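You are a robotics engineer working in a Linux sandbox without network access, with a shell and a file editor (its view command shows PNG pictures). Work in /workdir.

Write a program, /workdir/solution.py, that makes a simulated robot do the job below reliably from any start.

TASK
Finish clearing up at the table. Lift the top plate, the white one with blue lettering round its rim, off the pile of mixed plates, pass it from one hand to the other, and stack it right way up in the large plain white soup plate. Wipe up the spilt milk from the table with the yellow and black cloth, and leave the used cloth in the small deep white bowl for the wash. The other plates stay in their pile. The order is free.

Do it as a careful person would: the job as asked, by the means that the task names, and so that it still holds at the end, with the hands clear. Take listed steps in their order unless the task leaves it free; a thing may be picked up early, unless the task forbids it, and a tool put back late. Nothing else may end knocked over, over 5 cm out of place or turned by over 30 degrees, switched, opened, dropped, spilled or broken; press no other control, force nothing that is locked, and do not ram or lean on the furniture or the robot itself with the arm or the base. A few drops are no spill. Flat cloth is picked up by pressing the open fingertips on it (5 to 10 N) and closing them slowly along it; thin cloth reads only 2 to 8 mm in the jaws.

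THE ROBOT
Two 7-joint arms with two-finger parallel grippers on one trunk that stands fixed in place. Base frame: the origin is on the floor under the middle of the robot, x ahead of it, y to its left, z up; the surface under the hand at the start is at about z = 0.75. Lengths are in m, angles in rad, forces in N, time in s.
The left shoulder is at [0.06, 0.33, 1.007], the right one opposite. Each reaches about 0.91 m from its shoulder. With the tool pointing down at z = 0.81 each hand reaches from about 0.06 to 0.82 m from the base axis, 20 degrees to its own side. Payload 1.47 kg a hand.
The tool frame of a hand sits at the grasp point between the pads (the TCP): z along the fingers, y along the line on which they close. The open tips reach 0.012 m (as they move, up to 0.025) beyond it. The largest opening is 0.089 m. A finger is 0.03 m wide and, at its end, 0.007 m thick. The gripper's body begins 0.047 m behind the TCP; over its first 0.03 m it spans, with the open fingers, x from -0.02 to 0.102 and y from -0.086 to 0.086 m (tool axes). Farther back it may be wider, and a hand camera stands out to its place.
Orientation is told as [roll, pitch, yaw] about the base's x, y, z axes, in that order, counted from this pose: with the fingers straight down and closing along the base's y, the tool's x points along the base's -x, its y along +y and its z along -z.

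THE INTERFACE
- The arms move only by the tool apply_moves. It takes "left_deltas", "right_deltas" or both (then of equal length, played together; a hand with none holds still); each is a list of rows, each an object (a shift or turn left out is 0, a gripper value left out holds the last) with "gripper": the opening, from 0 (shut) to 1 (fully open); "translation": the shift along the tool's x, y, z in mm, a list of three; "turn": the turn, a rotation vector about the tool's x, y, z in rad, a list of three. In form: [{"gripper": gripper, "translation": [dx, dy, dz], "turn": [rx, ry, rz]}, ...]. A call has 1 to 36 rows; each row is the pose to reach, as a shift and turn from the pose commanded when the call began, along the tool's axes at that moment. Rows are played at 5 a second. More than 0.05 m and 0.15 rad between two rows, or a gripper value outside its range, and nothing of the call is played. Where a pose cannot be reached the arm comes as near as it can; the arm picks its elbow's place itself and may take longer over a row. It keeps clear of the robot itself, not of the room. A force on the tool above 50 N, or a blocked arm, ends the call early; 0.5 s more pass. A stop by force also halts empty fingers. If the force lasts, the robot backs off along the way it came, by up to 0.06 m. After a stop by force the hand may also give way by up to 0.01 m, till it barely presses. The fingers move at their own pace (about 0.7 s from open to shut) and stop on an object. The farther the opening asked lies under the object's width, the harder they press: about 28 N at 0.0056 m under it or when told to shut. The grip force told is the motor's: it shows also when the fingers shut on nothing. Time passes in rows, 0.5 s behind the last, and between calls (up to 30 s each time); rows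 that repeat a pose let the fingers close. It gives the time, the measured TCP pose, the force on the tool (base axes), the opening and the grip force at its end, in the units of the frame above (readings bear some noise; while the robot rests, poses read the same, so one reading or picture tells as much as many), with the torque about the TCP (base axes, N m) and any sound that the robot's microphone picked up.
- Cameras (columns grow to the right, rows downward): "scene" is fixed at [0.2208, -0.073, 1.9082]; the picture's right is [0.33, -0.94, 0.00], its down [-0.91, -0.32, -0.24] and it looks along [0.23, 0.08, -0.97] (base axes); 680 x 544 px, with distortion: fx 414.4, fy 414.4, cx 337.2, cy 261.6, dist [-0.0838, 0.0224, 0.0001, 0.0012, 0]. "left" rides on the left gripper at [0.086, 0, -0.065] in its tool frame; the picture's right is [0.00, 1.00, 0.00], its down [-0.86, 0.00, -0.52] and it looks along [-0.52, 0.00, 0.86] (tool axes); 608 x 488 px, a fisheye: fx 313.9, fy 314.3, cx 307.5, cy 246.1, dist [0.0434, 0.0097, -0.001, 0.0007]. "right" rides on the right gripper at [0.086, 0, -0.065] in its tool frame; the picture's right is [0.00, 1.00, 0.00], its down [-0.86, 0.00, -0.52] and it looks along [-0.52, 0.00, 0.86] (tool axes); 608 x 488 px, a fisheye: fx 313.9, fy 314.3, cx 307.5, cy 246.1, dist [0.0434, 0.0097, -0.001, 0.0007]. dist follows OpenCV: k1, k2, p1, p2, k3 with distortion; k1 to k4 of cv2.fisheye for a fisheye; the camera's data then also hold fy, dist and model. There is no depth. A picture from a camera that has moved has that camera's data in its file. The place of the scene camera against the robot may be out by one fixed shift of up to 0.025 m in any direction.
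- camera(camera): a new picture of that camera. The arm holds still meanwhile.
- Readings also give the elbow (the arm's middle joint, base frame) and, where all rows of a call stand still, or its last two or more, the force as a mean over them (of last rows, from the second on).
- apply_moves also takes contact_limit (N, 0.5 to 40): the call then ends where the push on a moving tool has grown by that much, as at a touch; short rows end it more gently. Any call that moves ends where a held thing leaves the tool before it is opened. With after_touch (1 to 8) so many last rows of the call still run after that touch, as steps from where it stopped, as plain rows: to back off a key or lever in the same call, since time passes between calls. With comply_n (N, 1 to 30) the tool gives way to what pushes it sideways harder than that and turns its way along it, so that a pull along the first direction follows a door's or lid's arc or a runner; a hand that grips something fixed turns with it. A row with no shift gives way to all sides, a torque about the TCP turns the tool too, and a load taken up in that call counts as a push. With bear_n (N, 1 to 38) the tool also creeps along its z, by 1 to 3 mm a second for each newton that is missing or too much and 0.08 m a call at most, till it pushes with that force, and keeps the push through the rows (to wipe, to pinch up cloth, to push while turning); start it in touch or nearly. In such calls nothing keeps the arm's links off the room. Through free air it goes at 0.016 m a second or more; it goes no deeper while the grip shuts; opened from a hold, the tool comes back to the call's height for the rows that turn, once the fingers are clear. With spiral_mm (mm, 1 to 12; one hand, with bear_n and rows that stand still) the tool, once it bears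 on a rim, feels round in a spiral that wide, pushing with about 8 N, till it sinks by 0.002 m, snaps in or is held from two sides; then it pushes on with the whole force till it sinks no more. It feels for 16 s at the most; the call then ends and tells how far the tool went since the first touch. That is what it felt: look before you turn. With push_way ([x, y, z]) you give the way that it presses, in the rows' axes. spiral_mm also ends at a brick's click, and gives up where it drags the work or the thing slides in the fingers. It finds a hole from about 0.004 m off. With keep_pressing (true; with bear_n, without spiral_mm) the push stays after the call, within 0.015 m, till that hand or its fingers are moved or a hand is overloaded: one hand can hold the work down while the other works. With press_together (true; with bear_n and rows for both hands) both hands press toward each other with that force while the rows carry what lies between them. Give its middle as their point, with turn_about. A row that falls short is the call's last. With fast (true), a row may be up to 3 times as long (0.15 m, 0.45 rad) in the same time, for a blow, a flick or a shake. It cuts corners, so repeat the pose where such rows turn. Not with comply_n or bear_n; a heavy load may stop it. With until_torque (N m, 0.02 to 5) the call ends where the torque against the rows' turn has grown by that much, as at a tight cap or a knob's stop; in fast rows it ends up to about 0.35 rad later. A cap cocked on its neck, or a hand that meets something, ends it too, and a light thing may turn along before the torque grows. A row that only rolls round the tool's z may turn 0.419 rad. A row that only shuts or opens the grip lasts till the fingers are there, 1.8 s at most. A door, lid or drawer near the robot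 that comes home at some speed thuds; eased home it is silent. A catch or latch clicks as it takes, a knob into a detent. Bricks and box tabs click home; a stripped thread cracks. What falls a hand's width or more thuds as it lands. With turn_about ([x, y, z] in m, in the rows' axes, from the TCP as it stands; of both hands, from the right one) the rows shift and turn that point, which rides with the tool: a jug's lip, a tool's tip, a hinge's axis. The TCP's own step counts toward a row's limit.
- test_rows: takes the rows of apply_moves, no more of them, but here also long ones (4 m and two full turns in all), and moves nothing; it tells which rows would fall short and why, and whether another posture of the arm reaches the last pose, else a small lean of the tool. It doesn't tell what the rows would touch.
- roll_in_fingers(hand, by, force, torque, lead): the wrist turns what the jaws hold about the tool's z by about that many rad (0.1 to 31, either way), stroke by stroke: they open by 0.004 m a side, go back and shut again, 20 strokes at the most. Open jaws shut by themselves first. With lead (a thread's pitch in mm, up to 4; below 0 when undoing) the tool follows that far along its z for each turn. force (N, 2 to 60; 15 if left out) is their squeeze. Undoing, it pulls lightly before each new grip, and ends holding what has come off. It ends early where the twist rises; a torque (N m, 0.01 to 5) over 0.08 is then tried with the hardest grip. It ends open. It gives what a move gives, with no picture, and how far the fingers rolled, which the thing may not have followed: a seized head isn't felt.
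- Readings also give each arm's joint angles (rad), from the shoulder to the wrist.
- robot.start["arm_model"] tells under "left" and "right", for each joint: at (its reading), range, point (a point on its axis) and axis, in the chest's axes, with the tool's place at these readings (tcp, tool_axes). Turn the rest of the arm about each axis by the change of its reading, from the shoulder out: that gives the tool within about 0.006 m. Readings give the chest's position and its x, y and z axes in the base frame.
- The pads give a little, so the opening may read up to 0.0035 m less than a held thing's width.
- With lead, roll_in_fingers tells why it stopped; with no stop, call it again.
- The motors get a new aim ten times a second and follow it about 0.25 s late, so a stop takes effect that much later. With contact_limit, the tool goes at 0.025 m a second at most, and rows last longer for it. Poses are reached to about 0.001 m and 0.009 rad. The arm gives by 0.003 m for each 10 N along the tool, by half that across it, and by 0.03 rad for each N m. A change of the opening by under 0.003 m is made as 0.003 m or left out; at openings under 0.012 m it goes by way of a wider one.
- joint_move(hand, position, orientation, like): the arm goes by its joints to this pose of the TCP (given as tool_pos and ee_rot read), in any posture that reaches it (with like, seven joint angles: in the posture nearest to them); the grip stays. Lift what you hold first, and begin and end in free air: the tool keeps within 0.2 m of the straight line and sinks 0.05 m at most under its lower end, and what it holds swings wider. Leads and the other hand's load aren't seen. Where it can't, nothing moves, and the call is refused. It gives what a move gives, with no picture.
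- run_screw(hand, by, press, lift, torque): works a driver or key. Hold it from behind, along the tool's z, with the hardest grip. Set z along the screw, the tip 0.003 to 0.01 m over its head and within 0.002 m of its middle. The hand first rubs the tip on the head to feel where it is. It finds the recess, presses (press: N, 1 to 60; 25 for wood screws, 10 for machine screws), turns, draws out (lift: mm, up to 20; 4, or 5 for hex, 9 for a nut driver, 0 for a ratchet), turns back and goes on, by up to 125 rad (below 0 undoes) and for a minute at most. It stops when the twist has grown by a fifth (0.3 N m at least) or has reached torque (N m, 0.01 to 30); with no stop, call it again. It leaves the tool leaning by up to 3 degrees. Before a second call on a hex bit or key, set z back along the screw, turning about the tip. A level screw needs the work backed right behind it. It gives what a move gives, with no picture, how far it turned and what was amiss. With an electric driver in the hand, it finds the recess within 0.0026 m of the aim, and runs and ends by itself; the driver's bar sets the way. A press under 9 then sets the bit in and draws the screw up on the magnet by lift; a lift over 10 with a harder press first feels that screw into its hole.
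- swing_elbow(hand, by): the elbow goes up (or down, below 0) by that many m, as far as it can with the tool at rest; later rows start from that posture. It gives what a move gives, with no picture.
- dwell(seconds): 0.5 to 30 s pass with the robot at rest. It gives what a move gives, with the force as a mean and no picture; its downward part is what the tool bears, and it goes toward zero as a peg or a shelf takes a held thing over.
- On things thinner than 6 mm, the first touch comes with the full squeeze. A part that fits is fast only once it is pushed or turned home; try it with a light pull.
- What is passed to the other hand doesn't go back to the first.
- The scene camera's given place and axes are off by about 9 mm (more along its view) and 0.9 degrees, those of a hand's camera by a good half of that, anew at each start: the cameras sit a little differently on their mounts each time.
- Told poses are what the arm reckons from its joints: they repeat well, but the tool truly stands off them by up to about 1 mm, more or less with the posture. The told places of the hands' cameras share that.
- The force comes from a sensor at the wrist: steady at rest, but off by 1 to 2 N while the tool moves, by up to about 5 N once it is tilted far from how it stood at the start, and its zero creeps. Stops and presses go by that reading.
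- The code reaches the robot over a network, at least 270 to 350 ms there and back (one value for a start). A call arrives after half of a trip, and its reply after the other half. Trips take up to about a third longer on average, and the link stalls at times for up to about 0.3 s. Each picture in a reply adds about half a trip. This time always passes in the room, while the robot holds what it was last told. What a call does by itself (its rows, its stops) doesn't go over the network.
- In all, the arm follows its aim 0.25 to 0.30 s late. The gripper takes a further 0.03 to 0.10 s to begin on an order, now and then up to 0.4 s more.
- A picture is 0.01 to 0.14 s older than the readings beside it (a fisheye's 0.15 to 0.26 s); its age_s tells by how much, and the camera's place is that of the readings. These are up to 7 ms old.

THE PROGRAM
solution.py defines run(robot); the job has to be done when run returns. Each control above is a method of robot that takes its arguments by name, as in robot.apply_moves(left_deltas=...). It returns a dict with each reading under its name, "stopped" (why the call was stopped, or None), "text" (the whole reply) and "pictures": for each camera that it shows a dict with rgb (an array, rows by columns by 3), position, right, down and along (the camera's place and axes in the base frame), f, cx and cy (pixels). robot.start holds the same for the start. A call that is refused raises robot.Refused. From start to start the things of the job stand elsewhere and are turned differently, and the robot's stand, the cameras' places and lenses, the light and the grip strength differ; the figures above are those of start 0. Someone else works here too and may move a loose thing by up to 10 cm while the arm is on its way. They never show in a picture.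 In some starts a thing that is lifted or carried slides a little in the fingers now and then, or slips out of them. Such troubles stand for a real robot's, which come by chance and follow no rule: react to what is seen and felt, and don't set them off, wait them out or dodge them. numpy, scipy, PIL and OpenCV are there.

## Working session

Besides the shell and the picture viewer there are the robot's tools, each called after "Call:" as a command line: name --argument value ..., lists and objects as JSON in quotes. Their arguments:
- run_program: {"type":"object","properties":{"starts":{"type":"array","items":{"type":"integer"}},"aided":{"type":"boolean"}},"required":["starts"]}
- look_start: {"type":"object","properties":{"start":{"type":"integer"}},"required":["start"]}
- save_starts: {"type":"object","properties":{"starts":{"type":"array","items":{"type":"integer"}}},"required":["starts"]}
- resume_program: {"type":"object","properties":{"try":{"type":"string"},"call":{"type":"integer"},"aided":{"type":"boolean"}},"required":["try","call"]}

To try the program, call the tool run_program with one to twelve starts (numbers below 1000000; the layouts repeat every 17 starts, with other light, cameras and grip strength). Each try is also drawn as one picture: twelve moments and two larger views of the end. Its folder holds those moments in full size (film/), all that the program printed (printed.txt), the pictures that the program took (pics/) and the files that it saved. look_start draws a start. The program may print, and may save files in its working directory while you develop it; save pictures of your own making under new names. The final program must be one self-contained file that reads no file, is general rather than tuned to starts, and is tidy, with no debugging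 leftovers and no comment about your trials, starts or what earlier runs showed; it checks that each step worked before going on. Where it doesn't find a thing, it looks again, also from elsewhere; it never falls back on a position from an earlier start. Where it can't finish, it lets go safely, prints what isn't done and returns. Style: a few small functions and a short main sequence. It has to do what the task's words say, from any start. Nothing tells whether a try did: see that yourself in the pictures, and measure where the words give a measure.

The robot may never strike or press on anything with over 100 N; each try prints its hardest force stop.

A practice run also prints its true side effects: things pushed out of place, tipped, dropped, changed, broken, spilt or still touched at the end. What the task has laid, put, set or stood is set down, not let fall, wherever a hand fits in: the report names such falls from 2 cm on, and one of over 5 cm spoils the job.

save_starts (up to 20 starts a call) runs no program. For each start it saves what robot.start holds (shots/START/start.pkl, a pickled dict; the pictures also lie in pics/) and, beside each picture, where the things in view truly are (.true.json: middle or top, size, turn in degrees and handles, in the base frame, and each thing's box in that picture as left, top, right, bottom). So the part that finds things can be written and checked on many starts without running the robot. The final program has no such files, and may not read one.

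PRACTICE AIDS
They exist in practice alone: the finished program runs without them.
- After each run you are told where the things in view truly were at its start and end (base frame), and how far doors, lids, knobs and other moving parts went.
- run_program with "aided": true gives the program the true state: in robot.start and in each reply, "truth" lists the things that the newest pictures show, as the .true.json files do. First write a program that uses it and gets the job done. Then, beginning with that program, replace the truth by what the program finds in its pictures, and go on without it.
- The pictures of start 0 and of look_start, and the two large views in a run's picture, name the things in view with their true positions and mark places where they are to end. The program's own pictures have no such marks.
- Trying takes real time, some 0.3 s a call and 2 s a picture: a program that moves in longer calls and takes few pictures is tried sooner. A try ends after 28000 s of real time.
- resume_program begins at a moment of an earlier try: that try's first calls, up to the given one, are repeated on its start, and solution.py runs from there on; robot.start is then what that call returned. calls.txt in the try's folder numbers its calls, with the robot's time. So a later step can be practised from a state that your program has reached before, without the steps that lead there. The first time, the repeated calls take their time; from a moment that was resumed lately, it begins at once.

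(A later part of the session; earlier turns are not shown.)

```bash
cd /workdir && cat dev/p2.py
```

```text
# ---------------------------------------------------------------- the hands

def line(start, end, step):
    """Evenly spaced poses, each a place and tool axes, from one pose to another."""
    (a, first), (b, last) = start, end
    swing = Rotation.from_matrix(last @ first.T).as_rotvec()
    count = int(max(np.linalg.norm(b - a) / step, np.linalg.norm(swing) / 0.12)) + 1
    return [(a + share * (b - a), turn(share * swing) @ first) for share in np.arange(1, count + 1) / count]


class Hand:
    """One arm with its gripper and its camera. Both hands share the newest readings."""

    def __init__(self, robot, side, readings):
        self.robot, self.side, self.readings = robot, side, readings
        self.sign = 1 if side == 'left' else -1
        self.fix, self.fix_quality = np.zeros(6), 0.6

    @property
    def tcp(self):
        return np.array(self.readings[self.side + '_tool_pos'])

    @property
    def axes(self):
        return Rotation.from_euler('xyz', self.readings[self.side + '_ee_rot']).as_matrix() @ DOWN

    @property
    def width(self):
        return self.readings[self.side + '_grip_width']

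    def holds(self):
        return self.width > 0.0012 and self.readings[self.side + '_gripper_force'] > 5

    def tip(self):
        return self.tcp + TIP * self.axes[:, 2]

    def ahead(self):
        return along(np.arctan2(self.axes[1, 2], self.axes[0, 2]))

    def heading_to(self, spot, inward):
        """The heading from the shoulder to the spot, turned this far toward the other arm."""
        return np.arctan2(spot[1] - self.sign * SHOULDER[1], spot[0] - SHOULDER[0]) - self.sign * inward

    def sideways(self, heading, dip):
        """Tool axes with one finger above the other and the camera on the outer side."""
        x, z = self.sign * along(heading + np.pi / 2), np.cos(dip) * along(heading) - np.sin(dip) * UP
        return np.c_[x, np.cross(z, x), z]

    def call(self, control, **arguments):
        """Tells whether the call ended at a touch that was asked for; any other stop is a failure."""
        try:
            reply = getattr(self.robot, control)(**arguments)
        except self.robot.Refused as why:
            raise Failed(f'a move of the {self.side} hand was refused: {why}')
        self.readings.update(reply)
        if reply['stopped'] and 'as much as was asked' not in reply['stopped']:
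            raise Failed(f'the {self.side} hand was stopped: {reply["stopped"]}')
        return bool(reply['stopped'])

    def play(self, rows, **options):
        return self.call('apply_moves', **{self.side + '_deltas': rows}, **options)

    def follow(self, poses, opening=None, **options):
        grip = {} if opening is None else {'gripper': min(opening / OPEN, 1.0)}
        for first in range(0, len(poses), 36):
            rows = [{'translation': (1000 * (place - self.tcp) @ self.axes).tolist(),
                     'turn': Rotation.from_matrix(self.axes.T @ axes).as_rotvec().tolist(), **grip}
                    for place, axes in poses[first:first + 36]]
            if self.play(rows, **options):
                return True
        return False

    def move(self, place, axes=None, opening=None, step=0.03, **options):
        """Goes in a straight line; tells whether a touch ended the move."""
        goal = np.array(place), self.axes if axes is None else axes
        touched = self.follow(line((self.tcp, self.axes), goal, step), opening, **options)
        if not touched and np.linalg.norm(self.tcp - place) > 0.015:
            raise Failed(f'the {self.side} hand cannot reach {np.round(place, 2)}')
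        return touched

    def jump(self, place, axes, posture):
        orientation = Rotation.from_matrix(axes @ DOWN).as_euler('xyz').tolist()
        self.call('joint_move', hand=self.side, position=list(map(float, place)), orientation=orientation, like=posture)

    def grip(self, *openings, **options):
        self.play([{'gripper': float(opening / OPEN)} for opening in openings], **options)

    def look(self):
        """A picture from this hand. Fully open fingers serve to correct the camera's place."""
        pic = take_picture(self.robot, self.side)
        if self.width > OPEN - 0.002 and self.fix_quality < 0.9:
            fix, quality = camera_fix(pic, self.tcp, self.axes)
            if quality > self.fix_quality:
                self.fix, self.fix_quality = fix, quality
        pic = corrected(pic, self.fix)
        return {**pic, 'finger_row': project(pic, self.tcp + [self.axes @ [0.0165, 0, 0.012]])[0, 1]}


def from_above(hand, spot):
    hand.move(at_height(spot, TABLE + 0.23), pointing_down(np.pi, 0.3), OPEN)


def from_side(hand, spot):
    heading = hand.heading_to(spot, 0.4)
    hand.move(at_height(spot, TABLE + 0.31) - 0.2 * along(heading), hand.sideways(heading, 0.7), OPEN)


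def withdraw(hand):
    """Takes an empty hand back along its fingers and up, clear of everything."""
    if not hand.holds() and hand.tcp[2] < CLEAR - 0.05:
        hand.move(hand.tcp - 0.05 * hand.axes[:, 2], opening=max(hand.width, 0.014), step=0.005)
        hand.move(at_height(hand.tcp, CLEAR))


class Thing:
    """Something on the table: how it is found, and where it was seen last."""

    def __init__(self, name, finder, survey):
        self.name, self.finder, self.place = name, finder, finder(survey, *AREA)

    def guesses(self, robot):
        yield self.place
        for camera in ('scene', 'left', 'right'):
            yield self.finder(take_picture(robot, camera), *AREA)
        yield from SEARCH_SPOTS

    def seek(self, hand, view):
        """Looks where the thing may be until the hand's camera shows it from near by."""
        for spot in self.guesses(hand.robot):
            for _ in range(3):
                if spot is None:
                    break
                try:
                    view(hand, spot)
                except Failed:
                    break
                aim, spot = spot, self.finder(hand.look(), spot, 0.25)
                if spot is not None and apart(spot, aim) < 0.05:
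                    self.place = spot
                    return spot
        raise Failed(f'the {self.name} is not to be seen')


# ---------------------------------------------------------------- the cloth

class ClothJob:
    """The right hand wipes up the milk and leaves the cloth in the bowl, while the left one watches."""

    def __init__(self, left, right, survey):
        self.left, self.right, self.spill = left, right, None
        self.milk, self.bowl = Thing('milk', find_milk, survey), Thing('bowl', find_bowl, survey)
        self.cloth = Thing('cloth', find_cloth, survey)
        self.to_do = ['wiping up the milk', 'leaving the cloth in the bowl']
        self.ready = False

    def prepare(self):
        self.right.jump((0.35, -0.6, 1.1), pointing_down(np.pi), [-0.7, 0, 0, 1.7, 0, 1.4, -0.7])
        self.left.jump((0.45, 0.33, 1.17), pointing_down(-1.5, -0.35), [0, 0, 0, 1.7, 0.3, 1.4, 1.4])
        self.bowl.seek(self.right, from_above)
        self.milk.seek(self.right, from_above)
        self.spill = milk_cells(self.right.look(), self.milk.place, 0.2, 25)
        self.ready = True

    def pick(self):
        """Presses the open fingertips on the cloth and closes them along it."""
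        hand = self.right
        spot = self.cloth.seek(hand, from_above)
        in_bowl = apart(spot, self.bowl.place) < BOWL_RADIUS
        opening = 0.05 if in_bowl else OPEN
        axes = pointing_down(np.pi, np.clip(4 * (apart(spot, SHOULDER * [1, -1]) - 0.7), 0, 0.4))
        hand.move(at_height(spot, TABLE + 0.15), axes)
        now = find_cloth(hand.look(), spot, 0.2)
        if now is None or apart(now, spot) > 0.03:
            raise Failed('the cloth has moved')
        hand.move(at_height(spot, TABLE + (0.11 if in_bowl else 0.07)), axes, opening)
        hand.move(at_height(spot, TABLE + 0.012), axes, step=0.004, contact_limit=4)
        hand.grip(opening, opening, *np.linspace(opening, 0, 13), 0, 0, bear_n=6)
        if not hand.holds():
            raise Failed('the fingers missed the cloth')
        hand.move(at_height(hand.tcp, CARRY), step=0.015)

    def look_at_bowl(self):
        """Notes it if the left camera shows the bowl somewhere else; tells whether it does."""
        seen = find_bowl(self.left.look(), self.bowl.place, 0.14, 0.55)
        if seen is None:
            seen = find_bowl(take_picture(self.left.robot, 'scene'), self.bowl.place, 0.16)
            moved = seen is not None and apart(seen, self.bowl.place) > 0.05
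        else:
            moved = apart(seen, self.bowl.place) > 0.025
        if moved:
            self.bowl.place = seen
        return moved

    def off_the_bowl(self, point):
        away = at_height(point - self.bowl.place, 0)
        return point + away * max(0.14 / np.linalg.norm(away) - 1, 0)

    def wipe(self):
        """Presses the cloth on the spill and rubs out to its edge and back in."""
        hand, axes = self.right, pointing_down(np.pi)
        middle = self.spill.mean(0)
        radius = np.clip(np.linalg.norm(self.spill - middle, axis=1).max() + 0.003, 0.025, 0.07)
        self.look_at_bowl()
        hand.move(self.off_the_bowl(at_height(middle, CARRY)), axes, step=0.02)
        hand.move(at_height(hand.tcp, TABLE + 0.08), axes, step=0.012)
        hand.move(at_height(hand.tcp, TABLE + 0.022), axes, step=0.004, contact_limit=4)
        radii = radius * np.r_[np.linspace(0.1, 1, 12), np.ones(20), np.linspace(1, 0.2, 24)]
        path = [self.off_the_bowl(middle + r * along(0.4 * k)) for k, r in enumerate(radii)]
        for part in (path[:28], path[28:]):
            hand.follow([(at_height(point, hand.tcp[2]), axes) for point in part], bear_n=6)
        hand.move(at_height(hand.tcp, CARRY), axes, step=0.015)

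    def leave_in_bowl(self):
        hand, axes = self.right, pointing_down(np.pi)
        for height in (CARRY, TABLE + 0.19):
            hand.move(at_height(self.bowl.place, height), axes, step=0.02)
            if self.look_at_bowl():
                raise Failed('the bowl has moved')
        hand.move(at_height(self.bowl.place, TABLE + 0.048), axes, step=0.006, contact_limit=4)
        if not hand.holds():
            raise Failed('the cloth has slipped out')
        hand.grip(0.05, 0.05)
        hand.move(at_height(hand.tcp, CARRY), axes, step=0.015)
        self.cloth.place = self.bowl.place

    def check(self):
        """Looks from above whether the cloth lies in the bowl and the table is clean."""
        from_above(self.right, self.bowl.place)
        pic = self.right.look()
        bowl = find_bowl(pic, self.bowl.place, 0.14, 0.4)
        self.bowl.place = self.bowl.place if bowl is None else bowl
        self.to_do = [] if bowl is not None and cloth_is_in(pic, bowl) else ['leaving the cloth in the bowl']
        from_above(self.right, self.milk.place)
        self.spill = milk_cells(self.right.look(), self.milk.place, 0.2, 25)
        if self.spill is not None:
            self.to_do.append('wiping up the milk')

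    def attempt(self):
        if not self.ready:
            self.prepare()
        if not self.right.holds():
            self.pick()
        for _ in range(4):
            if self.spill is not None:
                self.wipe()
                self.spill = milk_cells(self.left.look(), self.milk.place, 0.2, 40)
        self.leave_in_bowl()
        self.check()


# ---------------------------------------------------------------- the plate

def hook_plate(hand, rim, attempt):
    """Slips the lower finger between the top plate and the one below it, and closes on the flange."""
    heading = hand.heading_to(rim, 0.4 + (0, 0, 0.2, -0.2)[attempt % 4])
    axes, opening, gap = hand.sideways(heading, FLANGE), 0.02, (-0.006, -0.0035, -0.0085)[attempt % 3]

    def pose(radius, height):
        """The lower fingertip this far from the plate's middle and this high over its rim."""
        return rim[:3] - radius * along(heading) + height * UP + axes @ [0, hand.sign * opening / 2, -TIP], axes

    hand.move(*pose(0.14, 0.09), opening)
    rim, before = find_plate(hand.look(), rim, 0.03), rim
    if rim is None or apart(rim, before) > 0.02:
        raise Failed('the plate has moved')
    hand.move(*pose(0.128, 0), step=0.02)
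    if hand.move(*pose(0.106, gap), step=0.005, contact_limit=4):
        raise Failed('the finger met the pile too early')
    hand.move(*pose(0.08, gap), step=0.001, contact_limit=3)
    edge = (pose(0, 0)[0] - hand.tcp) @ along(heading)
    corners = pose(edge, gap), pose(edge, gap + 0.011), pose(edge - 0.005, gap + 0.027)
    hand.follow(line(*corners[:2], 0.003) + line(*corners[1:], 0.003))
    hand.move(*pose(edge - 0.028, gap + 0.022), step=0.0015)
    hand.grip(0, 0)


def pinch_plate(hand, rim, heading, dip, opening):
    """Closes on the flange of a plate whose rim is free."""
    tilt = turn([*rim[3:], 0])
    axes = tilt @ hand.sideways(heading, dip)
    goal = rim[:3] - tilt @ (GRIP_RADIUS * along(heading) + 0.0085 * UP) - TIP * axes[:, 2]
    hand.move(goal - 0.05 * axes[:, 2] + 0.06 * UP, axes, opening)
    hand.move(goal - 0.05 * axes[:, 2], axes, step=0.02)
    hand.move(goal, axes, step=0.005, contact_limit=4)
    if np.linalg.norm(hand.tcp - goal) > 0.012:
        raise Failed(f'the {hand.side} fingers did not get round the rim')
    hand.grip(0, 0, 0, 0, 0, comply_n=2)


def carry(hand, middle, heading, reach, step=0.015):
    """Brings the middle of the held plate's rim to this place; reach is its distance from the fingertips."""
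    axes = hand.sideways(heading, FLANGE)
    hand.move(middle - reach * along(heading) - 0.008 * UP - TIP * axes[:, 2], axes, step=step)


def set_down(hand):
    """Lowers what the hand holds until it stands, lets go and draws the fingers out."""
    if not hand.move(at_height(hand.tcp, TABLE + 0.03), step=0.0012, contact_limit=4):
        raise Failed('nothing took the weight')
    hand.move(hand.tcp + 0.005 * UP, opening=0.014, step=0.002)
    hand.move(hand.tcp - 0.048 * hand.axes[:, 2], step=0.003)
    withdraw(hand)


class PlateJob:
    """The left hand lifts the plate off the pile, and the right one takes it over and stacks it."""

    def __init__(self, left, right, survey):
        self.left, self.right, self.lifts = left, right, 0
        self.plate = Thing('lettered plate', find_plate, survey)
        self.soup = Thing('soup plate', self.find_soup, survey)
        self.to_do = ['passing the plate from hand to hand', 'stacking the plate in the soup plate']
        self.ready = self.passed = False

    def find_soup(self, pic, near, reach):
        found = find_soup_plate(pic, near, reach)
        on_pile = found is not None and self.plate.place is not None and apart(found, self.plate.place) < 0.15
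        return None if on_pile else found

    def prepare(self):
        clear_hands(self.left, self.right)
        for hand in (self.right, self.left):
            heading = -hand.sign * 0.5
            hand.jump((0.55, hand.sign * 0.3, 1.08), hand.sideways(heading, 0.7),
                      [-hand.sign * 0.5, 0.3, 0.1, 2.0, 2.3, 0.7, -1.2])
        self.plate.seek(self.left, from_side)
        self.soup.seek(self.right, from_side)
        self.ready = True

    def lift(self, hand):
        rim = self.plate.seek(hand, from_side)
        if rim[2] > TABLE + PLATE_HEIGHT + 0.02:
            hook_plate(hand, rim, self.lifts)
        else:
            pinch_plate(hand, rim, hand.heading_to(rim, 0.4), 0.5, 0.026)
        self.lifts += 1
        if not hand.holds():
            raise Failed('the fingers missed the plate')
        hand.move(at_height(hand.tcp, PASS_POINT[2]), step=0.006)

    def hand_over(self):
        left, right = self.left, self.right
        if not right.holds():
            right.move(PASS_POINT - 0.16 * along(PASS_HEADING) + 0.15 * UP, right.sideways(PASS_HEADING, 0.6), OPEN)
            carry(left, PASS_POINT, -PASS_HEADING, GRIP_RADIUS)
            rim = find_held_plate(right.look(), left)
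            if rim is None:
                right.move(right.tcp + 0.05 * UP - 0.03 * right.ahead(), right.sideways(PASS_HEADING - 0.2, 0.8))
                rim = find_held_plate(right.look(), left)
            if rim is None:
                raise Failed('the plate is not to be seen in the left hand')
            pinch_plate(right, rim, PASS_HEADING, FLANGE, 0.034)
        if not right.holds():
            raise Failed('the right fingers missed the plate')
        left.grip(0.035, 0.035)
        self.passed = True
        self.to_do = self.to_do[-1:]
        left.move(left.tcp - 0.07 * left.axes[:, 2], step=0.01)
        withdraw(left)

    def hover(self):
        """Holds the plate just short of the soup plate until a fresh look shows that in the expected place."""
        left, right = self.left, self.right
        for _ in range(4):
            soup = self.soup.place
            heading = right.heading_to(soup, 0.8)
            from_side(left, soup - 0.05 * along(heading))
            carry(right, at_height(soup, PASS_POINT[2]) - 0.03 * along(heading), heading, GRIP_RADIUS)
            seen = find_soup_plate(right.look(), soup, 0.13, 0.55, 0)
            seen = find_soup_plate(left.look(), soup, 0.13, 0.55, 1) if seen is None else seen
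            if seen is None:
                carry(right, PASS_POINT - 0.1 * along(PASS_HEADING), PASS_HEADING, GRIP_RADIUS)
                seen = self.soup.seek(left, from_side)
            self.soup.place = seen
            if apart(seen, soup) < 0.02:
                return
        raise Failed('the soup plate is not to be seen')

    def stack(self):
        self.hover()
        hand, rim = self.right, find_held_plate(self.left.look(), self.right)
        offset = GRIP_RADIUS * hand.ahead() if rim is None else rim[:3] - hand.tip()
        sag = 0 if rim is None else 2 * PLATE_RADIUS * np.hypot(*rim[3:])
        over = at_height(self.soup.place - offset, TABLE + SOUP_HEIGHT + 0.025 + sag) - TIP * hand.axes[:, 2]
        hand.move(at_height(over, hand.tcp[2]), step=0.01)
        hand.move(over, step=0.006, contact_limit=4)
        set_down(hand)
        self.plate.place = self.soup.place

    def is_stacked(self):
        """Whether the lettering lies face up round the middle of the soup plate, as either hand sees it."""
        for hand in (self.left, self.right):
            from_side(hand, self.soup.place)
            pic = hand.look()
            soup = find_soup_plate(pic, self.soup.place, 0.13, 0.6, 0)
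            middle = None if soup is None else lettering_middle(pic, soup + 0.003 * UP, 0.06)
            if middle is not None and apart(middle, soup) < 0.02:
                return True
        return False

    def attempt(self):
        if not self.ready:
            self.prepare()
        if not self.passed:
            if not self.left.holds():
                self.lift(self.left)
            self.hand_over()
        elif not self.right.holds() and not self.is_stacked():
            self.lift(self.right)
        if self.right.holds():
            self.stack()
        if self.is_stacked():
            self.to_do = []


# ---------------------------------------------------------------- the whole job

def clear_hands(left, right):
    for hand in (left, right):
        withdraw(hand)
        hand.move((0.42, hand.sign * 0.42, 1.12))


def work(job, hands, attempts=6):
    """Tries until the job is done; failing that, sets down whatever is held. Returns what is left to do."""
    for _ in range(attempts):
        try:
            for hand in hands:
                withdraw(hand)
            job.attempt()
        except Failed as why:
            print(f'Trying again: {why}')
        if not job.to_do:
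            break
    for hand in hands:
        try:
            set_down(hand) if hand.holds() else withdraw(hand)
        except Failed as why:
            print(f'While letting go: {why}')
    return job.to_do


def run(robot):
    readings = dict(robot.start)
    hands = Hand(robot, 'left', readings), Hand(robot, 'right', readings)
    clear_hands(*hands)
    survey = take_picture(robot, 'scene')
    undone = work(ClothJob(*hands, survey), hands) + work(PlateJob(*hands, survey), hands)
    print('Not done: ' + '; '.join(undone) if undone else 'All done.')
```

```bash
cd /workdir && cat dev/dbg.py dev/faults.py dev/plate_only.py dev/tr.sh dev/t7.py dev/t6.py dev/t12.py dev/milk.py; ls; ls dev
```

```text
# ---- development only
import pickle, inspect
np.set_printoptions(precision=3, suppress=True, linewidth=200)
_log = open('trace.txt', 'w')
_state = {'n': 0, 'R': {}}
def _where():
    names = [f.function for f in inspect.stack(0)[2:9] if f.function not in ('play', 'follow', 'move', 'look', 'attempt', 'work', 'run', '_run', '<module>')]
    return '<'.join(names[:2])
def _truth(r):
    return ' '.join(f"{t['name'][:5]}{t['centre']}t{t.get('tilt')}" for t in (r.get('truth') or []) if t['name'] in ('lettered plate', 'microfibre cloth', 'flowered plate'))
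_call = Hand.call
def _dbg_call(self, control, **kw):
    _state['n'] += 1
    try:
        return _call(self, control, **kw)
    finally:
        R, s = self.readings, self.side
        _state['R'] = R
        print(f"{_state['n']} {R['time_s']} {_where()} {s[0]} p={R[s+'_tool_pos']} F={R[s+'_force']} w={R[s+'_grip_width']} g={R[s+'_gripper_force']} {'STOP '+R['stopped'][:70] if R.get('stopped') else ''} {R.get('sound') or ''} {_truth(R)}", file=_log, flush=True)
Hand.call = _dbg_call
_take = take_picture
class _Keep:
    def __init__(s, robot): s.robot = robot
    def camera(s, camera):
        r = s.robot.camera(camera=camera)
        _state['n'] += 1
        pickle.dump({'pic': r['pictures'][camera], 'last': {k: v for k, v in _state['R'].items() if k != 'pictures'}, 'truth': r.get('truth')}, open(f"c{_state['n']:03d}_{camera}.pkl", 'wb'))
        return r
def take_picture(robot, camera):
    pic = _take(_Keep(robot), camera)
    print(f"{_state['n']} picture {camera} {_where()}", file=_log, flush=True)
    return pic
def _spy(name):
    f = globals()[name]
    def g(*a, **k):
        x = f(*a, **k)
        if name == 'camera_fix': o = f'{x[0][:3]*1000} q{x[1]:.2f}'
        elif x is not None and np.ndim(x) == 2: o = f'{len(x)} cells at {x.mean(0)}'
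        else: o = np.round(np.array(x, float), 4).tolist() if x is not None else None
        print(f"      {name} -> {o}", file=_log, flush=True)
        return x
    globals()[name] = g
for _n in ('find_plate', 'find_held_plate', 'find_soup_plate', 'find_bowl', 'find_cloth', 'milk_cells', 'cloth_is_in', 'lettering_middle', 'camera_fix'):
    _spy(_n)

# ---- development only: the fingers let the plate go at chosen moments
FAULTS = ['pile', 'left_carry', 'right_carry', 'over_soup']
def _drop(hand, tag):
    print('FAULT', tag, file=_log, flush=True)
    hand.grip(0.016, 0.016, 0.016)
    hand.grip(0, 0)
    if hand.holds():
        hand.grip(0.03, 0.03, 0.03)
        hand.grip(0, 0)
    take_picture(hand.robot, 'scene')
    raise Failed('fault ' + tag)
_carry = carry
def carry(hand, middle, heading, reach, step=0.015):
    tag = FAULTS[0] if FAULTS else None
    if tag == 'pile' and hand.side == 'left':
        _drop(hand, FAULTS.pop(0))
    if tag == hand.side + '_carry':
        mid = hand.tip() + reach * hand.ahead()
        _carry(hand, mid + (middle - mid) * (0.75 if hand.side == 'left' else 0.15), heading, reach)
        _drop(hand, FAULTS.pop(0))
    _carry(hand, middle, heading, reach, step)
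    if tag == 'over_soup' and hand.side == 'right':
        _drop(hand, FAULTS.pop(0))
_work = work
def work(job, hands):
    return _work(job, hands, 9)

def run(robot):
    readings = dict(robot.start)
    hands = Hand(robot, 'left', readings), Hand(robot, 'right', readings)
    clear_hands(*hands)
    survey = take_picture(robot, 'scene')
    undone = work(PlateJob(*hands, survey), hands)
    print('Not done: ' + '; '.join(undone) if undone else 'All done.')
#!/bin/bash
# usage: tr.sh RUNDIRGLOB [sed range]
sed -E 's/STOP stopped in row/STOP/; s/\((right|left) hand\): the force on the tool changed by[a-z ]*/touch/; s/<_run_(code|module_as_main)//; s/tNone//; s/, /,/g; s/  +/ /g' /workdir/runs/$1*/trace.txt | { if [ -n "$3" ]; then sed -E "s/($3)\[[^]]*\](t[0-9.]*)?//g"; else cat; fi; } | sed -n "${2:-1,\$}p"
import sys; sys.path.insert(0,'dev')
from t6 import *
np.set_printoptions(precision=2)
class H:
    def __init__(s,L,side):
        s.sign=1 if side=='left' else -1; s.tcp=np.array(L[side+'_tool_pos']); s.axes=Rotation.from_euler('xyz',L[side+'_ee_rot']).as_matrix()@DOWN
    def tip(s): return s.tcp+TIP*s.axes[:,2]
    def ahead(s): return along(np.arctan2(s.axes[1,2],s.axes[0,2]))
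def tr(d,name): return next((t for t in d['truth'] if t['name']==name),None)
for run in sorted(glob.glob('runs/00[67]*')):
    fx=fixes(run); T=truths(int(run.split('start')[1]))
    for t in ('survey_01_scene','watch_02_left','pile_07_left','soup_17_left','done_22_left'):
        d,pic,p,R=load(f'{run}/{t}.pkl'); pic=corrected(pic,fx[t.split('_')[-1]])
        o=''
        for nm,r,h,tt in (('S',SOUP_RADIUS,SOUP_HEIGHT,T[1]),('B',BOWL_RADIUS,BOWL_HEIGHT,T[2])):
            m=lattice(at_height(AREA[0],TABLE+h),(.62,.62,0),(.006,.006,1))
            o+=' | '+nm+' '+' '.join('%s%.2f/%.2f'%('*' if apart(x,tt)<.045 else '',q,lettering(pic,x)) for x,q in rims(pic,r,m,(0.02, 0.02, 0.0005, 0.001, 0.001)))
        m=lattice(at_height(AREA[0],TABLE+.08),(.62,.62,.046),(.008,.008,.015)); tt=tr(d,'lettered plate'); tt=tt['centre'] if tt else T[0]
        o+=' | P '+' '.join('%s%.2f/%.2f'%('*' if apart(x,tt)<.045 else '',q,lettering(pic,x)) for x,q in rims(pic,PLATE_RADIUS,m,(0.02, 0.02, 0.02, 0.03, 0.03)))
        print(run[9:],t[:8],o)
    for t,side in (('pass_11_right','left'),('pass_13_right','left'),('pass_15_left','right'),('soup_17_left','right')):
        d,pic,p,R=load(f'{run}/{t}.pkl'); pic=corrected(pic,fx[t.split('_')[-1]])
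        x=find_held_plate(pic,H(d['last'],side)); a=tr(d,'lettered plate')
        print('    ',t[:7],None if x is None else (np.round((x[:3]-a['centre']-turn([*x[3:],0])@UP*.0178)*1000),round(np.degrees(np.hypot(*x[3:]))),a['tilt'],round(lettering(pic,x),2)),end='')
    print()
import sys; sys.path.insert(0,'dev')
import pickle, glob, time, json
from p1 import *
np.set_printoptions(precision=0, suppress=True, linewidth=200)
class FakeRobot:
    def __init__(s,pic): s.pic=pic
    def camera(s,camera): return {'pictures':{camera:s.pic}}
def load(f):
    d=pickle.load(open(f,'rb')); side=f[:-4].split('_')[-1]; L=d['last']
    pic=take_picture(FakeRobot(d['pic']),side)
    if side=='scene': return d,pic,None,None
    return d,pic,np.array(L[side+'_tool_pos']),Rotation.from_euler('xyz',L[side+'_ee_rot']).as_matrix()@DOWN
def fixes(run):
    out={'scene':np.zeros(6)}
    for side,t in (('left','pile_07_left'),('right','cloth_05_right')):
        d,pic,p,R=load(f'{run}/{t}.pkl'); out[side]=camera_fix(pic,p,R)[0]
    return out
def truths(s):
    T={}
    for f in glob.glob(f'shots/{s}/pics/*.true.json'):
        j=json.load(open(f)); j=j if isinstance(j,list) else next(v for v in j.values() if isinstance(v,list))
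        for t in j: T[t['name']]=np.array(t.get('centre',t.get('middle')))
    k=T['microfibre cloth']
    return [T['lettered plate']+UP*.0178,T['large soup plate']+UP*.0185,T['cereal bowl']+UP*.033,k,k+[-.19,.165,-.018]]
F=[find_plate,find_soup_plate,find_bowl,find_cloth,find_milk]
def row(pic,T):
    o=[]
    for f,t in zip(F,T):
        x=f(pic,*AREA); o.append('%-16s'%('-' if x is None else str((x[:3]-t)*1000)))
    return ' '.join(o)
if __name__=='__main__':
  for run in sorted(glob.glob('runs/00[67]*')):
    fx=fixes(run); T=truths(int(run.split('start')[1]))
    for t in ('survey_01_scene','watch_02_left','survey_03_right','cloth_04_right','pile_07_left'):
        d,pic,p,R=load(f'{run}/{t}.pkl'); pic=corrected(pic,fx[t.split('_')[-1]])
        if p is not None and t!='watch_02_left': pic['finger_row']=project(pic,(p+R@[.0165,0,.012])[None])[0,1]
        t0=time.time(); print('%-8s %-16s'%(run[9:],t),row(pic,T),round(time.time()-t0,1))
import sys; sys.path.insert(0,'dev')
from t6 import *
import re, p1
from multiprocessing import Pool
cv2.setNumThreads(1)
def runfix(run):
    out={'scene':np.zeros(6)}
    for side in ('left','right'):
        best=(np.zeros(6),0)
        for f in sorted(glob.glob(f'{run}/c*_{side}.pkl')):
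            d,pic,p,R=load(f)
            if d['last'][side+'_grip_width']>0.087:
                x=camera_fix(pic,p,R)
                if x[1]>best[1]: best=x
                if best[1]>0.9: break
        out[side]=best[0]
    return out
def job(run):
    fx=runfix(run); tr=open(run+'/trace.txt').read(); out=[]
    for n,cam,where in re.findall(r'^(\d+) picture (\w+) (\S+)',tr,re.M):
        d,pic,p,R=load(f'{run}/c{int(n):03d}_{cam}.pkl'); pic=corrected(pic,fx[cam])
        T={t['name']:t for t in d['truth']}
        a=T.get('lettered plate')
        if a and a['centre'][2]>0.86: near=T.get('flowered plate',a)['centre']
        else: near=(a or T.get('flowered plate') or {'centre':[.8,.3,.8]})['centre']
        got=[]
        orig=p1.best_of
        def spy(rated,least):
            got[:]=[max(rated,key=lambda i:i[0],default=(0,None))]; return orig(rated,least)
        p1.best_of=spy
        t0=time.time(); x=find_plate(pic,np.array(near),0.25); p1.best_of=orig
        r,b=got[0]
        if b is None: continue
        err=(b[:3]-turn([*b[3:],0])@UP*.0178-a['centre'])*1000 if a else np.ones(3)*999
        out.append((run[5:],n,cam,where[:14],round(r,2),round(lettering(pic,b),2),np.round(err),round(np.degrees(np.hypot(*b[3:]))),a and a['tilt'],a and a['centre'][2],round(time.time()-t0,1)))
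    return out
if __name__=='__main__':
    runs=sum([sorted(glob.glob(f'runs/{g}*')) for g in sys.argv[1:]],[])
    res=sum(Pool(2).map(job,runs),[])
    pickle.dump(res,open('/tmp/t12.pkl','wb'))
import sys; sys.path.insert(0,'dev')
import glob,re,pickle,cv2,numpy as np
from grid import grid
ims=[]
for run in sorted(glob.glob(f'runs/{sys.argv[1]}*')):
    tr=open(run+'/trace.txt').read()
    n=int(re.findall(r'^(\d+) picture right check',tr,re.M)[-1])
    im=pickle.load(open(f'{run}/c{n:03d}_right.pkl','rb'))['pic']['rgb'][90:400,120:500].copy()
    cv2.putText(im,run[9:],(5,20),0,.6,(255,255,0),2); ims.append(im)
    held=[[float(v) for v in m.split(',')] for m in re.findall(r'find_held_plate -> \[(.*?)\]',tr)]
    g=re.findall(r'grip<hook_plate.* g=([0-9.]+)',tr)
    print(run[9:],'grip',g,'sag',[round(np.degrees(np.hypot(*h[3:]))) for h in held],'fixq',re.findall(r'q([0-9.]+)',tr)[-2:], 'None:',re.findall(r'(\w+) -> None',tr))
grid(ims,4)
dev
pics
runs
shots
solution.py
start0
a.png
b.png
c.png
dbg.py
e1.py
e2.py
e3.py
e4.py
e5.py
e6.py
e7.py
e8.py
e9.py
faults.py
grid.py
gridn.py
kin.py
lib.py
m0.png
m1.png
m2.png
milk.py
p1.py
p2.py
plate_only.py
sheet.py
t1.py
t10.py
t11.py
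t12.py
t2.py
t3.py
t4.py
t5.py
t6.py
t7.py
t8.py
t9.py
tr.sh
v1.py
vis.py
z.py
```

```bash
cd /workdir && cp dev/v1.py solution.py && ls runs | tr '\n' ' ' && nproc && dev/tr.sh 017*1001 '1,200' | cut -c1-150
```

```text
002_start0 003_start0 004_start0 004_start1 004_start3 004_start4 005_start0 006_start0 007_start1 007_start11 007_start13 007_start14 007_start2 007_start5 007_start7 007_start9 008_start11 008_start2 008_start5 009_start13 009_start5 010_start13 010_start2 010_start5 011_start1 011_start5 012_start0 012_start5 013_start0 013_start5 014_start20 014_start23 014_start27 014_start29 015_start20 015_start27 015_start30 015_start31 015_start32 015_start33 015_start34 015_start35 016_start40 016_start41 016_start42 017_start1001 017_start10010 017_start11011 017_start12012 017_start2002 017_start3003 017_start4004 017_start5005 017_start6006 017_start7007 017_start8008 017_start9009 2
1 2.5 clear_hands l p=[0.4205,0.4199,1.1198] F=[-0.1,0.0,-0.2] w=0.0889 g=0.0 
2 5.0 clear_hands r p=[0.4198,-0.4207,1.1204] F=[-0.1,-0.4,0.0] w=0.0889 g=0.0 
3 picture scene _run_code
 milk_cells -> 2036 cells at [0.511 0.025 0.75 ]
 find_bowl -> [0.3771,-0.3079,0.8172]
 find_cloth -> [0.683,-0.1353,0.775]
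4 9.0 jump<prepare r p=[0.3502,-0.6002,1.1002] F=[-0.1,-0.5,-0.3] w=0.0889 g=0.0 
5 11.6 jump<prepare l p=[0.4503,0.3301,1.1697] F=[-0.4,0.0,0.1] w=0.0889 g=0.1 
6 14.6 from_above<seek r p=[0.3771,-0.308,0.9797] F=[-0.3,-0.4,-0.2] w=0.0889 g=0.0 
7 picture right seek<prepare
 camera_fix -> [-1.355 -1.317 4.519] q0.80
 find_bowl -> [0.3579,-0.3093,0.8182]
8 18.8 from_above<seek r p=[0.512,0.0254,0.9812] F=[-0.8,-0.1,0.1] w=0.0889 g=0.0 
9 picture right seek<prepare
 camera_fix -> [-1.873 -1.482 4.086] q0.95
 milk_cells -> 2085 cells at [0.494 0.02 0.75 ]
10 picture right prepare
 milk_cells -> 2081 cells at [0.494 0.02 0.75 ]
11 23.1 from_above<seek r p=[0.6827,-0.1351,0.98] F=[-0.4,-0.4,0.0] w=0.0889 g=0.0 
12 picture right seek<pick
 find_cloth -> [0.6707,-0.1367,0.775]
13 25.1 pick r p=[0.6705,-0.1375,0.9004] F=[-0.4,-0.9,0.0] w=0.0889 g=0.1 
14 picture right pick
 find_cloth -> [0.6641,-0.1361,0.775]
15 27.2 pick r p=[0.6704,-0.1368,0.82] F=[-0.4,-0.5,-0.2] w=0.0889 g=0.1 
16 31.0 pick r p=[0.6726,-0.1362,0.7736] F=[-0.2,-0.5,2.7] w=0.0889 g=0.1 STOP 15 touch
17 37.0 grip<pick r p=[0.6722,-0.1386,0.7829] F=[0.5,-2.5,6.0] w=0.0167 g=26.9 
18 40.6 pick r p=[0.6728,-0.137,0.9856] F=[0.0,-0.2,-0.8] w=0.0165 g=25.2 
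19 picture left look_at_bowl<wipe
 camera_fix -> [ 4.066 -1.899 8.88 ] q0.84
 find_bowl -> [0.3479,-0.3236,0.8174]
20 44.7 wipe r p=[0.4941,0.0195,0.9902] F=[0.0,-0.5,-0.8] w=0.0165 g=25.6 
21 48.3 wipe r p=[0.495,0.0201,0.8299] F=[-0.1,-0.5,-0.6] w=0.0165 g=25.1 
22 51.8 wipe r p=[0.4954,0.0207,0.7874] F=[-0.3,-0.8,2.4] w=0.0165 g=25.5 STOP 13 touch
23 58.2 wipe r p=[0.4805,-0.036,0.7829] F=[-4.4,1.2,7.7] w=0.0165 g=25.3 
24 64.6 wipe r p=[0.4848,0.0211,0.7831] F=[0.0,3.3,6.3] w=0.0161 g=25.6 
25 68.2 wipe r p=[0.4852,0.0178,0.9863] F=[-0.2,-0.5,-0.8] w=0.0165 g=25.6 
26 picture left _run_code
 camera_fix -> [ 4.588 -1.108 7.757] q0.83
 milk_cells -> None
27 73.5 leave_in_bowl r p=[0.3577,-0.3081,0.9889] F=[-0.2,-0.4,-0.3] w=0.0165 g=25.5 
28 picture left look_at_bowl<leave_in_bowl
 camera_fix -> [ 4.573 -1.261 7.643] q0.79
 find_bowl -> [0.3476,-0.3254,0.8174]
29 76.4 leave_in_bowl r p=[0.3592,-0.3102,0.9401] F=[-0.5,-0.6,-0.3] w=0.0165 g=25.7 
30 picture left look_at_bowl<leave_in_bowl
 camera_fix -> [ 4.141 -1.252 8.129] q0.82
 find_bowl -> [0.3494,-0.3258,0.8172]
31 83.8 leave_in_bowl r p=[0.3572,-0.3082,0.7982] F=[0.0,-0.6,0.8] w=0.0161 g=25.0 
32 85.4 grip<leave_in_bowl r p=[0.3572,-0.3083,0.7983] F=[0.0,-0.8,0.4] w=0.0499 g=0.0 
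33 88.8 leave_in_bowl r p=[0.3574,-0.3096,0.9895] F=[-0.1,-0.6,-0.2] w=0.0499 g=0.2 
34 90.5 from_above<check r p=[0.3581,-0.3097,0.9803] F=[-0.4,-0.4,0.3] w=0.0889 g=0.0 
35 picture right check
 find_bowl -> [0.3579,-0.3088,0.8183]
 cloth_is_in -> 1.0
36 94.3 from_above<check r p=[0.494,0.0207,0.9789] F=[0.1,-1.0,0.0] w=0.0889 g=0.0 
37 picture right check
 milk_cells -> None
38 97.9 withdraw r p=[0.4792,0.0214,1.0269] F=[-0.2,-0.8,0.1] w=0.0889 g=0.1 
39 98.9 withdraw r p=[0.4788,0.0206,1.05] F=[0.0,-0.3,-0.1] w=0.0889 g=0.0 
 find_plate -> None
 find_soup_plate -> [0.8599,-0.0333,0.7873]
40 101.6 clear_hands<prepare l p=[0.4201,0.4199,1.1197] F=[-0.1,0.0,0.2] w=0.0889 g=0.1 
41 105.4 clear_hands<prepare r p=[0.4199,-0.4195,1.1197] F=[0.1,-0.4,0.2] w=0.0889 g=0.1 
42 107.4 jump<prepare r p=[0.5504,-0.3001,1.0804] F=[0.0,-0.5,0.1] w=0.0889 g=0.1 
43 109.9 jump<prepare l p=[0.5504,0.3003,1.0794] F=[-0.3,0.6,-0.1] w=0.0889 g=0.1 
44 picture scene guesses<seek
 find_plate -> [0.835,0.3871,0.8644,0.0132,0.0089]
45 113.5 from_side<seek l p=[0.6446,0.4517,1.0609] F=[-0.2,0.8,-0.2] w=0.0889 g=0.0 
46 picture left seek<prepare
 camera_fix -> [ 4.796 -1.566 7.602] q0.99
 find_plate -> [0.8285,0.3849,0.8381,0.0081,0.0141]
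47 117.3 from_side<seek r p=[0.7138,-0.1715,1.0598] F=[0.1,-0.2,0.0] w=0.0889 g=0.1 
48 picture right seek<prepare
 find_soup_plate -> [0.8415,-0.0427,0.7883]
49 118.9 from_side<seek l p=[0.6391,0.4493,1.0597] F=[-0.8,-0.2,0.0] w=0.0889 g=0.1 
50 picture left seek<lift
 find_plate -> [0.8246,0.387,0.8357,-0.0193,-0.0364]
51 121.6 hook_plate<lift l p=[0.6732,0.4382,0.9431] F=[-0.6,0.2,0.0] w=0.0196 g=0.1 
52 picture left hook_plate<lift
 find_plate -> [0.8305,0.3859,0.8377,0.0069,0.0075]
53 124.0 hook_plate<lift l p=[0.6901,0.434,0.8555] F=[-0.8,0.4,0.1] w=0.0196 g=0.1 
54 125.8 hook_plate<lift l p=[0.711,0.4262,0.8482] F=[-0.8,0.4,0.4] w=0.0196 g=0.0 
55 129.9 hook_plate<lift l p=[0.7232,0.4218,0.849] F=[-0.7,0.4,0.0] w=0.0196 g=0.1 STOP 16 touch
56 132.8 hook_plate<lift l p=[0.7281,0.4207,0.876] F=[-1.2,0.6,-1.4] w=0.02 g=0.6 
57 136.8 hook_plate<lift l p=[0.7494,0.4127,0.8712] F=[-1.7,0.9,-1.1] w=0.02 g=1.1 
58 138.3 grip<hook_plate l p=[0.7499,0.4126,0.8701] F=[-0.5,0.3,0.2] w=0.004 g=26.1 
59 140.2 lift l p=[0.7496,0.4134,0.9014] F=[-0.2,0.5,-2.4] w=0.004 g=25.8 
60 143.5 hand_over r p=[0.5433,-0.0063,1.049] F=[0.2,-0.3,-0.1] w=0.0889 g=0.0 
61 148.2 carry<hand_over l p=[0.5785,0.2007,0.9001] F=[0.0,0.2,-2.8] w=0.004 g=26.0 
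62 picture right hand_over
 find_held_plate -> [0.6432,0.1178,0.8994,0.0122,-0.0042]
63 150.1 pinch_plate<hand_over r p=[0.5521,-0.0016,0.973] F=[-0.1,-0.3,0.3] w=0.0337 g=0.1 
64 151.8 pinch_plate<hand_over r p=[0.5523,-0.0011,0.9125] F=[0.0,-0.2,0.2] w=0.0337 g=0.0 
65 154.6 pinch_plate<hand_over r p=[0.5818,0.0359,0.897] F=[0.4,-1.0,0.0] w=0.0337 g=0.0 
66 156.8 grip<pinch_plate r p=[0.5818,0.036,0.8972] F=[0.4,-0.4,0.3] w=0.004 g=26.2 
67 158.3 grip<hand_over l p=[0.5784,0.2008,0.9005] F=[-0.3,0.4,0.1] w=0.0348 g=0.1 
68 160.7 hand_over l p=[0.5377,0.2538,0.9221] F=[-0.6,0.5,0.0] w=0.0348 g=0.1 
69 163.7 withdraw<hand_over l p=[0.5093,0.2916,0.9385] F=[-0.3,0.5,0.0] w=0.0348 g=0.0 
70 165.3 withdraw<hand_over l p=[0.5095,0.2921,1.0499] F=[-0.6,0.7,0.0] w=0.0348 g=0.0 
71 169.0 from_side<hover l p=[0.6963,0.0694,1.0617] F=[-0.3,0.4,0.0] w=0.0889 g=0.0 
72 174.0 carry<hover r p=[0.7862,-0.1637,0.8984] F=[0.1,-0.4,-2.4] w=0.0044 g=26.0 
73 picture right hover<stack
 find_soup_plate -> [0.8416,-0.041,0.788]
74 picture left stack
 find_held_plate -> [0.8223,-0.0715,0.8973,0.0133,0.0143]
75 176.8 stack r p=[0.8062,-0.134,0.8989] F=[0.4,-0.3,-2.7] w=0.0044 g=26.7 
76 180.7 stack r p=[0.8055,-0.1329,0.8236] F=[0.6,-0.9,-2.6] w=0.0044 g=26.0 
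77 186.2 set_down<stack r p=[0.8056,-0.1324,0.8004] F=[0.5,-0.4,0.1] w=0.0044 g=25.3 STOP 24 touch
78 187.6 set_down<stack r p=[0.8053,-0.1317,0.8054] F=[1.4,0.9,1.0] w=0.0136 g=0.1 
79 191.9 set_down<stack r p=[0.7864,-0.1747,0.8202] F=[-0.1,-0.4,-0.1] w=0.0141 g=0.1 
80 194.9 withdraw<set_down r p=[0.7672,-0.2177,0.8357] F=[0.1,-0.4,0.1] w=0.0141 g=0.0 
81 197.4 withdraw<set_down r p=[0.7668,-0.218,1.0499] F=[0.7,-0.7,-0.5] w=0.0141 g=0.0 
82 199.4 from_side<is_stacked l p=[0.7085,0.107,1.0592] F=[-0.5,0.1,0.2] w=0.0889 g=0.1 
83 picture left is_stacked
 find_soup_plate -> [0.8346,-0.0396,0.7866]
 lettering_middle -> [0.8376,-0.0426,0.7896]
1 2.5 clear_hands l p=[0.4195,0.4198,1.1196] F=[0.0,-0.2,-0.2] w=0.0887 g=0.1 
2 5.7 withdraw<clear_hands r p=[0.5613,-0.2806,1.0355] F=[0.0,-0.1,0.0] w=0.0887 g=0.1 
3 6.8 withdraw<clear_hands r p=[0.5612,-0.2805,1.0496] F=[-0.1,-0.1,-0.1] w=0.0887 g=0.0 
4 9.4 clear_hands r p=[0.42,-0.4201,1.1204] F=[0.0,-0.3,0.0] w=0.0887 g=0.1 
5 picture scene _run_code
 milk_cells -> 2463 cells at [ 0.534 -0.061 0.75 ]
 find_bowl -> [0.3922,-0.1714,0.8172]
 find_cloth -> [0.7019,-0.2181,0.775]
6 13.5 jump<prepare r p=[0.3495,-0.6002,1.0997] F=[-0.1,-0.2,0.1] w=0.0887 g=0.1 
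7 16.2 jump<prepare l p=[0.4502,0.3297,1.1705] F=[-0.5,-0.1,0.9] w=0.0887 g=0.1 
8 20.2 from_above<seek r p=[0.3933,-0.1715,0.9787] F=[0.3,-0.2,0.2] w=0.0887 g=0.0 
9 picture right seek<prepare
 camera_fix -> [ 6.184 0.149 -0.78 ] q0.78
 find_bowl -> [0.4033,-0.1419,0.8181]
10 23.0 from_above<seek r p=[0.5342,-0.0611,0.9807] F=[0.4,-0.4,0.3] w=0.0887 g=0.0 
11 picture right seek<prepare
 camera_fix -> [ 6.382 -0.339 -1.256] q1.00
 milk_cells -> 2384 cells at [ 0.541 -0.031 0.75 ]
12 picture right prepare
 milk_cells -> 2379 cells at [ 0.541 -0.03 0.75 ]
13 26.7 from_above<seek r p=[0.702,-0.2175,0.981] F=[0.5,0.1,0.6] w=0.0887 g=0.1 
14 picture right seek<pick
 find_cloth -> [0.709,-0.1846,0.775]
15 28.7 pick r p=[0.7093,-0.1849,0.8994] F=[-0.8,0.1,-0.2] w=0.0887 g=0.0 
16 picture right pick
 find_cloth -> [0.7109,-0.1838,0.775]
17 30.7 pick r p=[0.7092,-0.1851,0.8204] F=[0.1,-0.2,0.5] w=0.0887 g=0.2 
18 34.5 pick r p=[0.7102,-0.1846,0.7752] F=[0.0,0.0,2.7] w=0.0887 g=0.2 STOP 15 touch
19 40.2 grip<pick r p=[0.7106,-0.187,0.7858] F=[0.5,-2.2,6.1] w=0.0184 g=25.3 
20 43.9 pick r p=[0.7089,-0.1858,0.9848] F=[0.1,0.2,-0.7] w=0.0181 g=24.0 
21 picture left look_at_bowl<wipe
 camera_fix -> [-0.971 2.08 -5.461] q0.92
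 find_bowl -> [0.4032,-0.1435,0.8175]
22 47.8 wipe r p=[0.5404,-0.0302,0.9895] F=[0.0,-0.2,-0.6] w=0.0181 g=24.2 
23 51.5 wipe r p=[0.5416,-0.0303,0.8304] F=[0.0,-0.4,-0.3] w=0.0181 g=24.3 
24 55.1 wipe r p=[0.5419,-0.0289,0.7898] F=[0.5,0.2,2.0] w=0.0181 g=23.8 STOP 13 touch
25 61.5 wipe r p=[0.5344,-0.094,0.7864] F=[-1.2,2.9,4.6] w=0.0177 g=23.1 
26 68.0 wipe r p=[0.529,-0.0312,0.786] F=[-0.3,3.6,5.5] w=0.0177 g=23.1 
27 71.7 wipe r p=[0.5281,-0.0331,0.9866] F=[-0.1,-0.2,-0.4] w=0.0177 g=23.4 
28 picture left _run_code
 milk_cells -> None
29 74.9 leave_in_bowl r p=[0.4029,-0.1417,0.9892] F=[-0.2,-0.2,-0.5] w=0.0177 g=22.9 
30 picture left look_at_bowl<leave_in_bowl
 find_bowl -> [0.4019,-0.1434,0.8176]
31 76.8 leave_in_bowl r p=[0.4038,-0.1423,0.94] F=[0.0,-0.1,-0.3] w=0.0177 g=23.6 
32 picture left look_at_bowl<leave_in_bowl
 find_bowl -> [0.4019,-0.1439,0.8175]
33 84.0 leave_in_bowl r p=[0.4035,-0.1407,0.7989] F=[-0.1,-0.1,2.1] w=0.0177 g=23.6 
34 85.8 grip<leave_in_bowl r p=[0.4032,-0.1409,0.798] F=[-0.3,0.8,0.9] w=0.0496 g=0.0 
35 89.3 leave_in_bowl r p=[0.4029,-0.1408,0.9906] F=[-0.1,-0.6,-0.2] w=0.0496 g=0.0 
36 90.8 from_above<check r p=[0.4033,-0.1414,0.9795] F=[0.3,0.1,0.3] w=0.0887 g=0.1 
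37 picture right check
 find_bowl -> [0.4038,-0.1418,0.8181]
 cloth_is_in -> 1.0
38 93.4 from_above<check r p=[0.5416,-0.0311,0.9801] F=[0.4,-0.2,0.6] w=0.0887 g=0.1 
39 picture right check
 milk_cells -> None
40 97.0 withdraw r p=[0.5263,-0.0312,1.0271] F=[0.4,-0.1,0.3] w=0.0887 g=0.0 
41 98.1 withdraw r p=[0.5261,-0.0308,1.0507] F=[0.3,0.0,0.5] w=0.0887 g=0.1 
 find_plate -> [0.8739,0.3037,0.8763,0.0162,-0.0089]
 find_soup_plate -> [0.8896,-0.1211,0.7873]
42 100.8 clear_hands<prepare l p=[0.4199,0.4198,1.1196] F=[-0.4,0.0,1.0] w=0.0887 g=0.1 
43 104.5 clear_hands<prepare r p=[0.4188,-0.4198,1.1195] F=[0.6,-0.1,0.8] w=0.0887 g=0.0 
44 106.8 jump<prepare r p=[0.5502,-0.2994,1.0796] F=[0.5,0.2,0.8] w=0.0887 g=0.1 
45 109.3 jump<prepare l p=[0.5499,0.3001,1.08] F=[-0.3,0.5,1.1] w=0.0887 g=0.0 
46 111.6 from_side<seek l p=[0.6925,0.388,1.0613] F=[0.2,0.3,1.1] w=0.0887 g=0.0 
47 picture left seek<prepare
 find_plate -> [0.8832,0.3372,0.838,0.008,0.0021]
48 114.7 from_side<seek r p=[0.7294,-0.2416,1.0585] F=[0.4,0.5,0.9] w=0.0887 g=0.0 
49 picture right seek<prepare
 find_soup_plate -> [0.8925,-0.0917,0.7884]
50 116.4 from_side<seek l p=[0.6977,0.4142,1.0596] F=[-0.2,0.5,0.8] w=0.0887 g=0.0 
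51 picture left seek<lift
 find_plate -> [0.8833,0.3373,0.8374,0.0045,-0.0028]
52 119.0 hook_plate<lift l p=[0.7362,0.3976,0.9448] F=[0.2,1.0,1.1] w=0.0203 g=0.1 
53 picture left hook_plate<lift
 find_plate -> [0.8824,0.3376,0.8382,0.0018,0.0011]
54 121.4 hook_plate<lift l p=[0.7449,0.3949,0.8559] F=[0.2,0.9,1.3] w=0.0203 g=0.1 
55 123.3 hook_plate<lift l p=[0.7661,0.3858,0.8495] F=[0.2,0.7,1.4] w=0.0203 g=0.1 
56 127.2 hook_plate<lift l p=[0.7776,0.3814,0.8493] F=[0.2,0.8,1.4] w=0.0203 g=0.0 STOP 16 touch
57 130.1 hook_plate<lift l p=[0.7814,0.3786,0.8767] F=[-0.3,0.9,0.0] w=0.0203 g=0.9 
58 134.2 hook_plate<lift l p=[0.8032,0.3708,0.8715] F=[-0.9,1.0,0.3] w=0.0203 g=0.5 
59 136.6 grip<hook_plate l p=[0.8037,0.3705,0.8718] F=[0.3,0.7,1.3] w=0.004 g=24.0 
```

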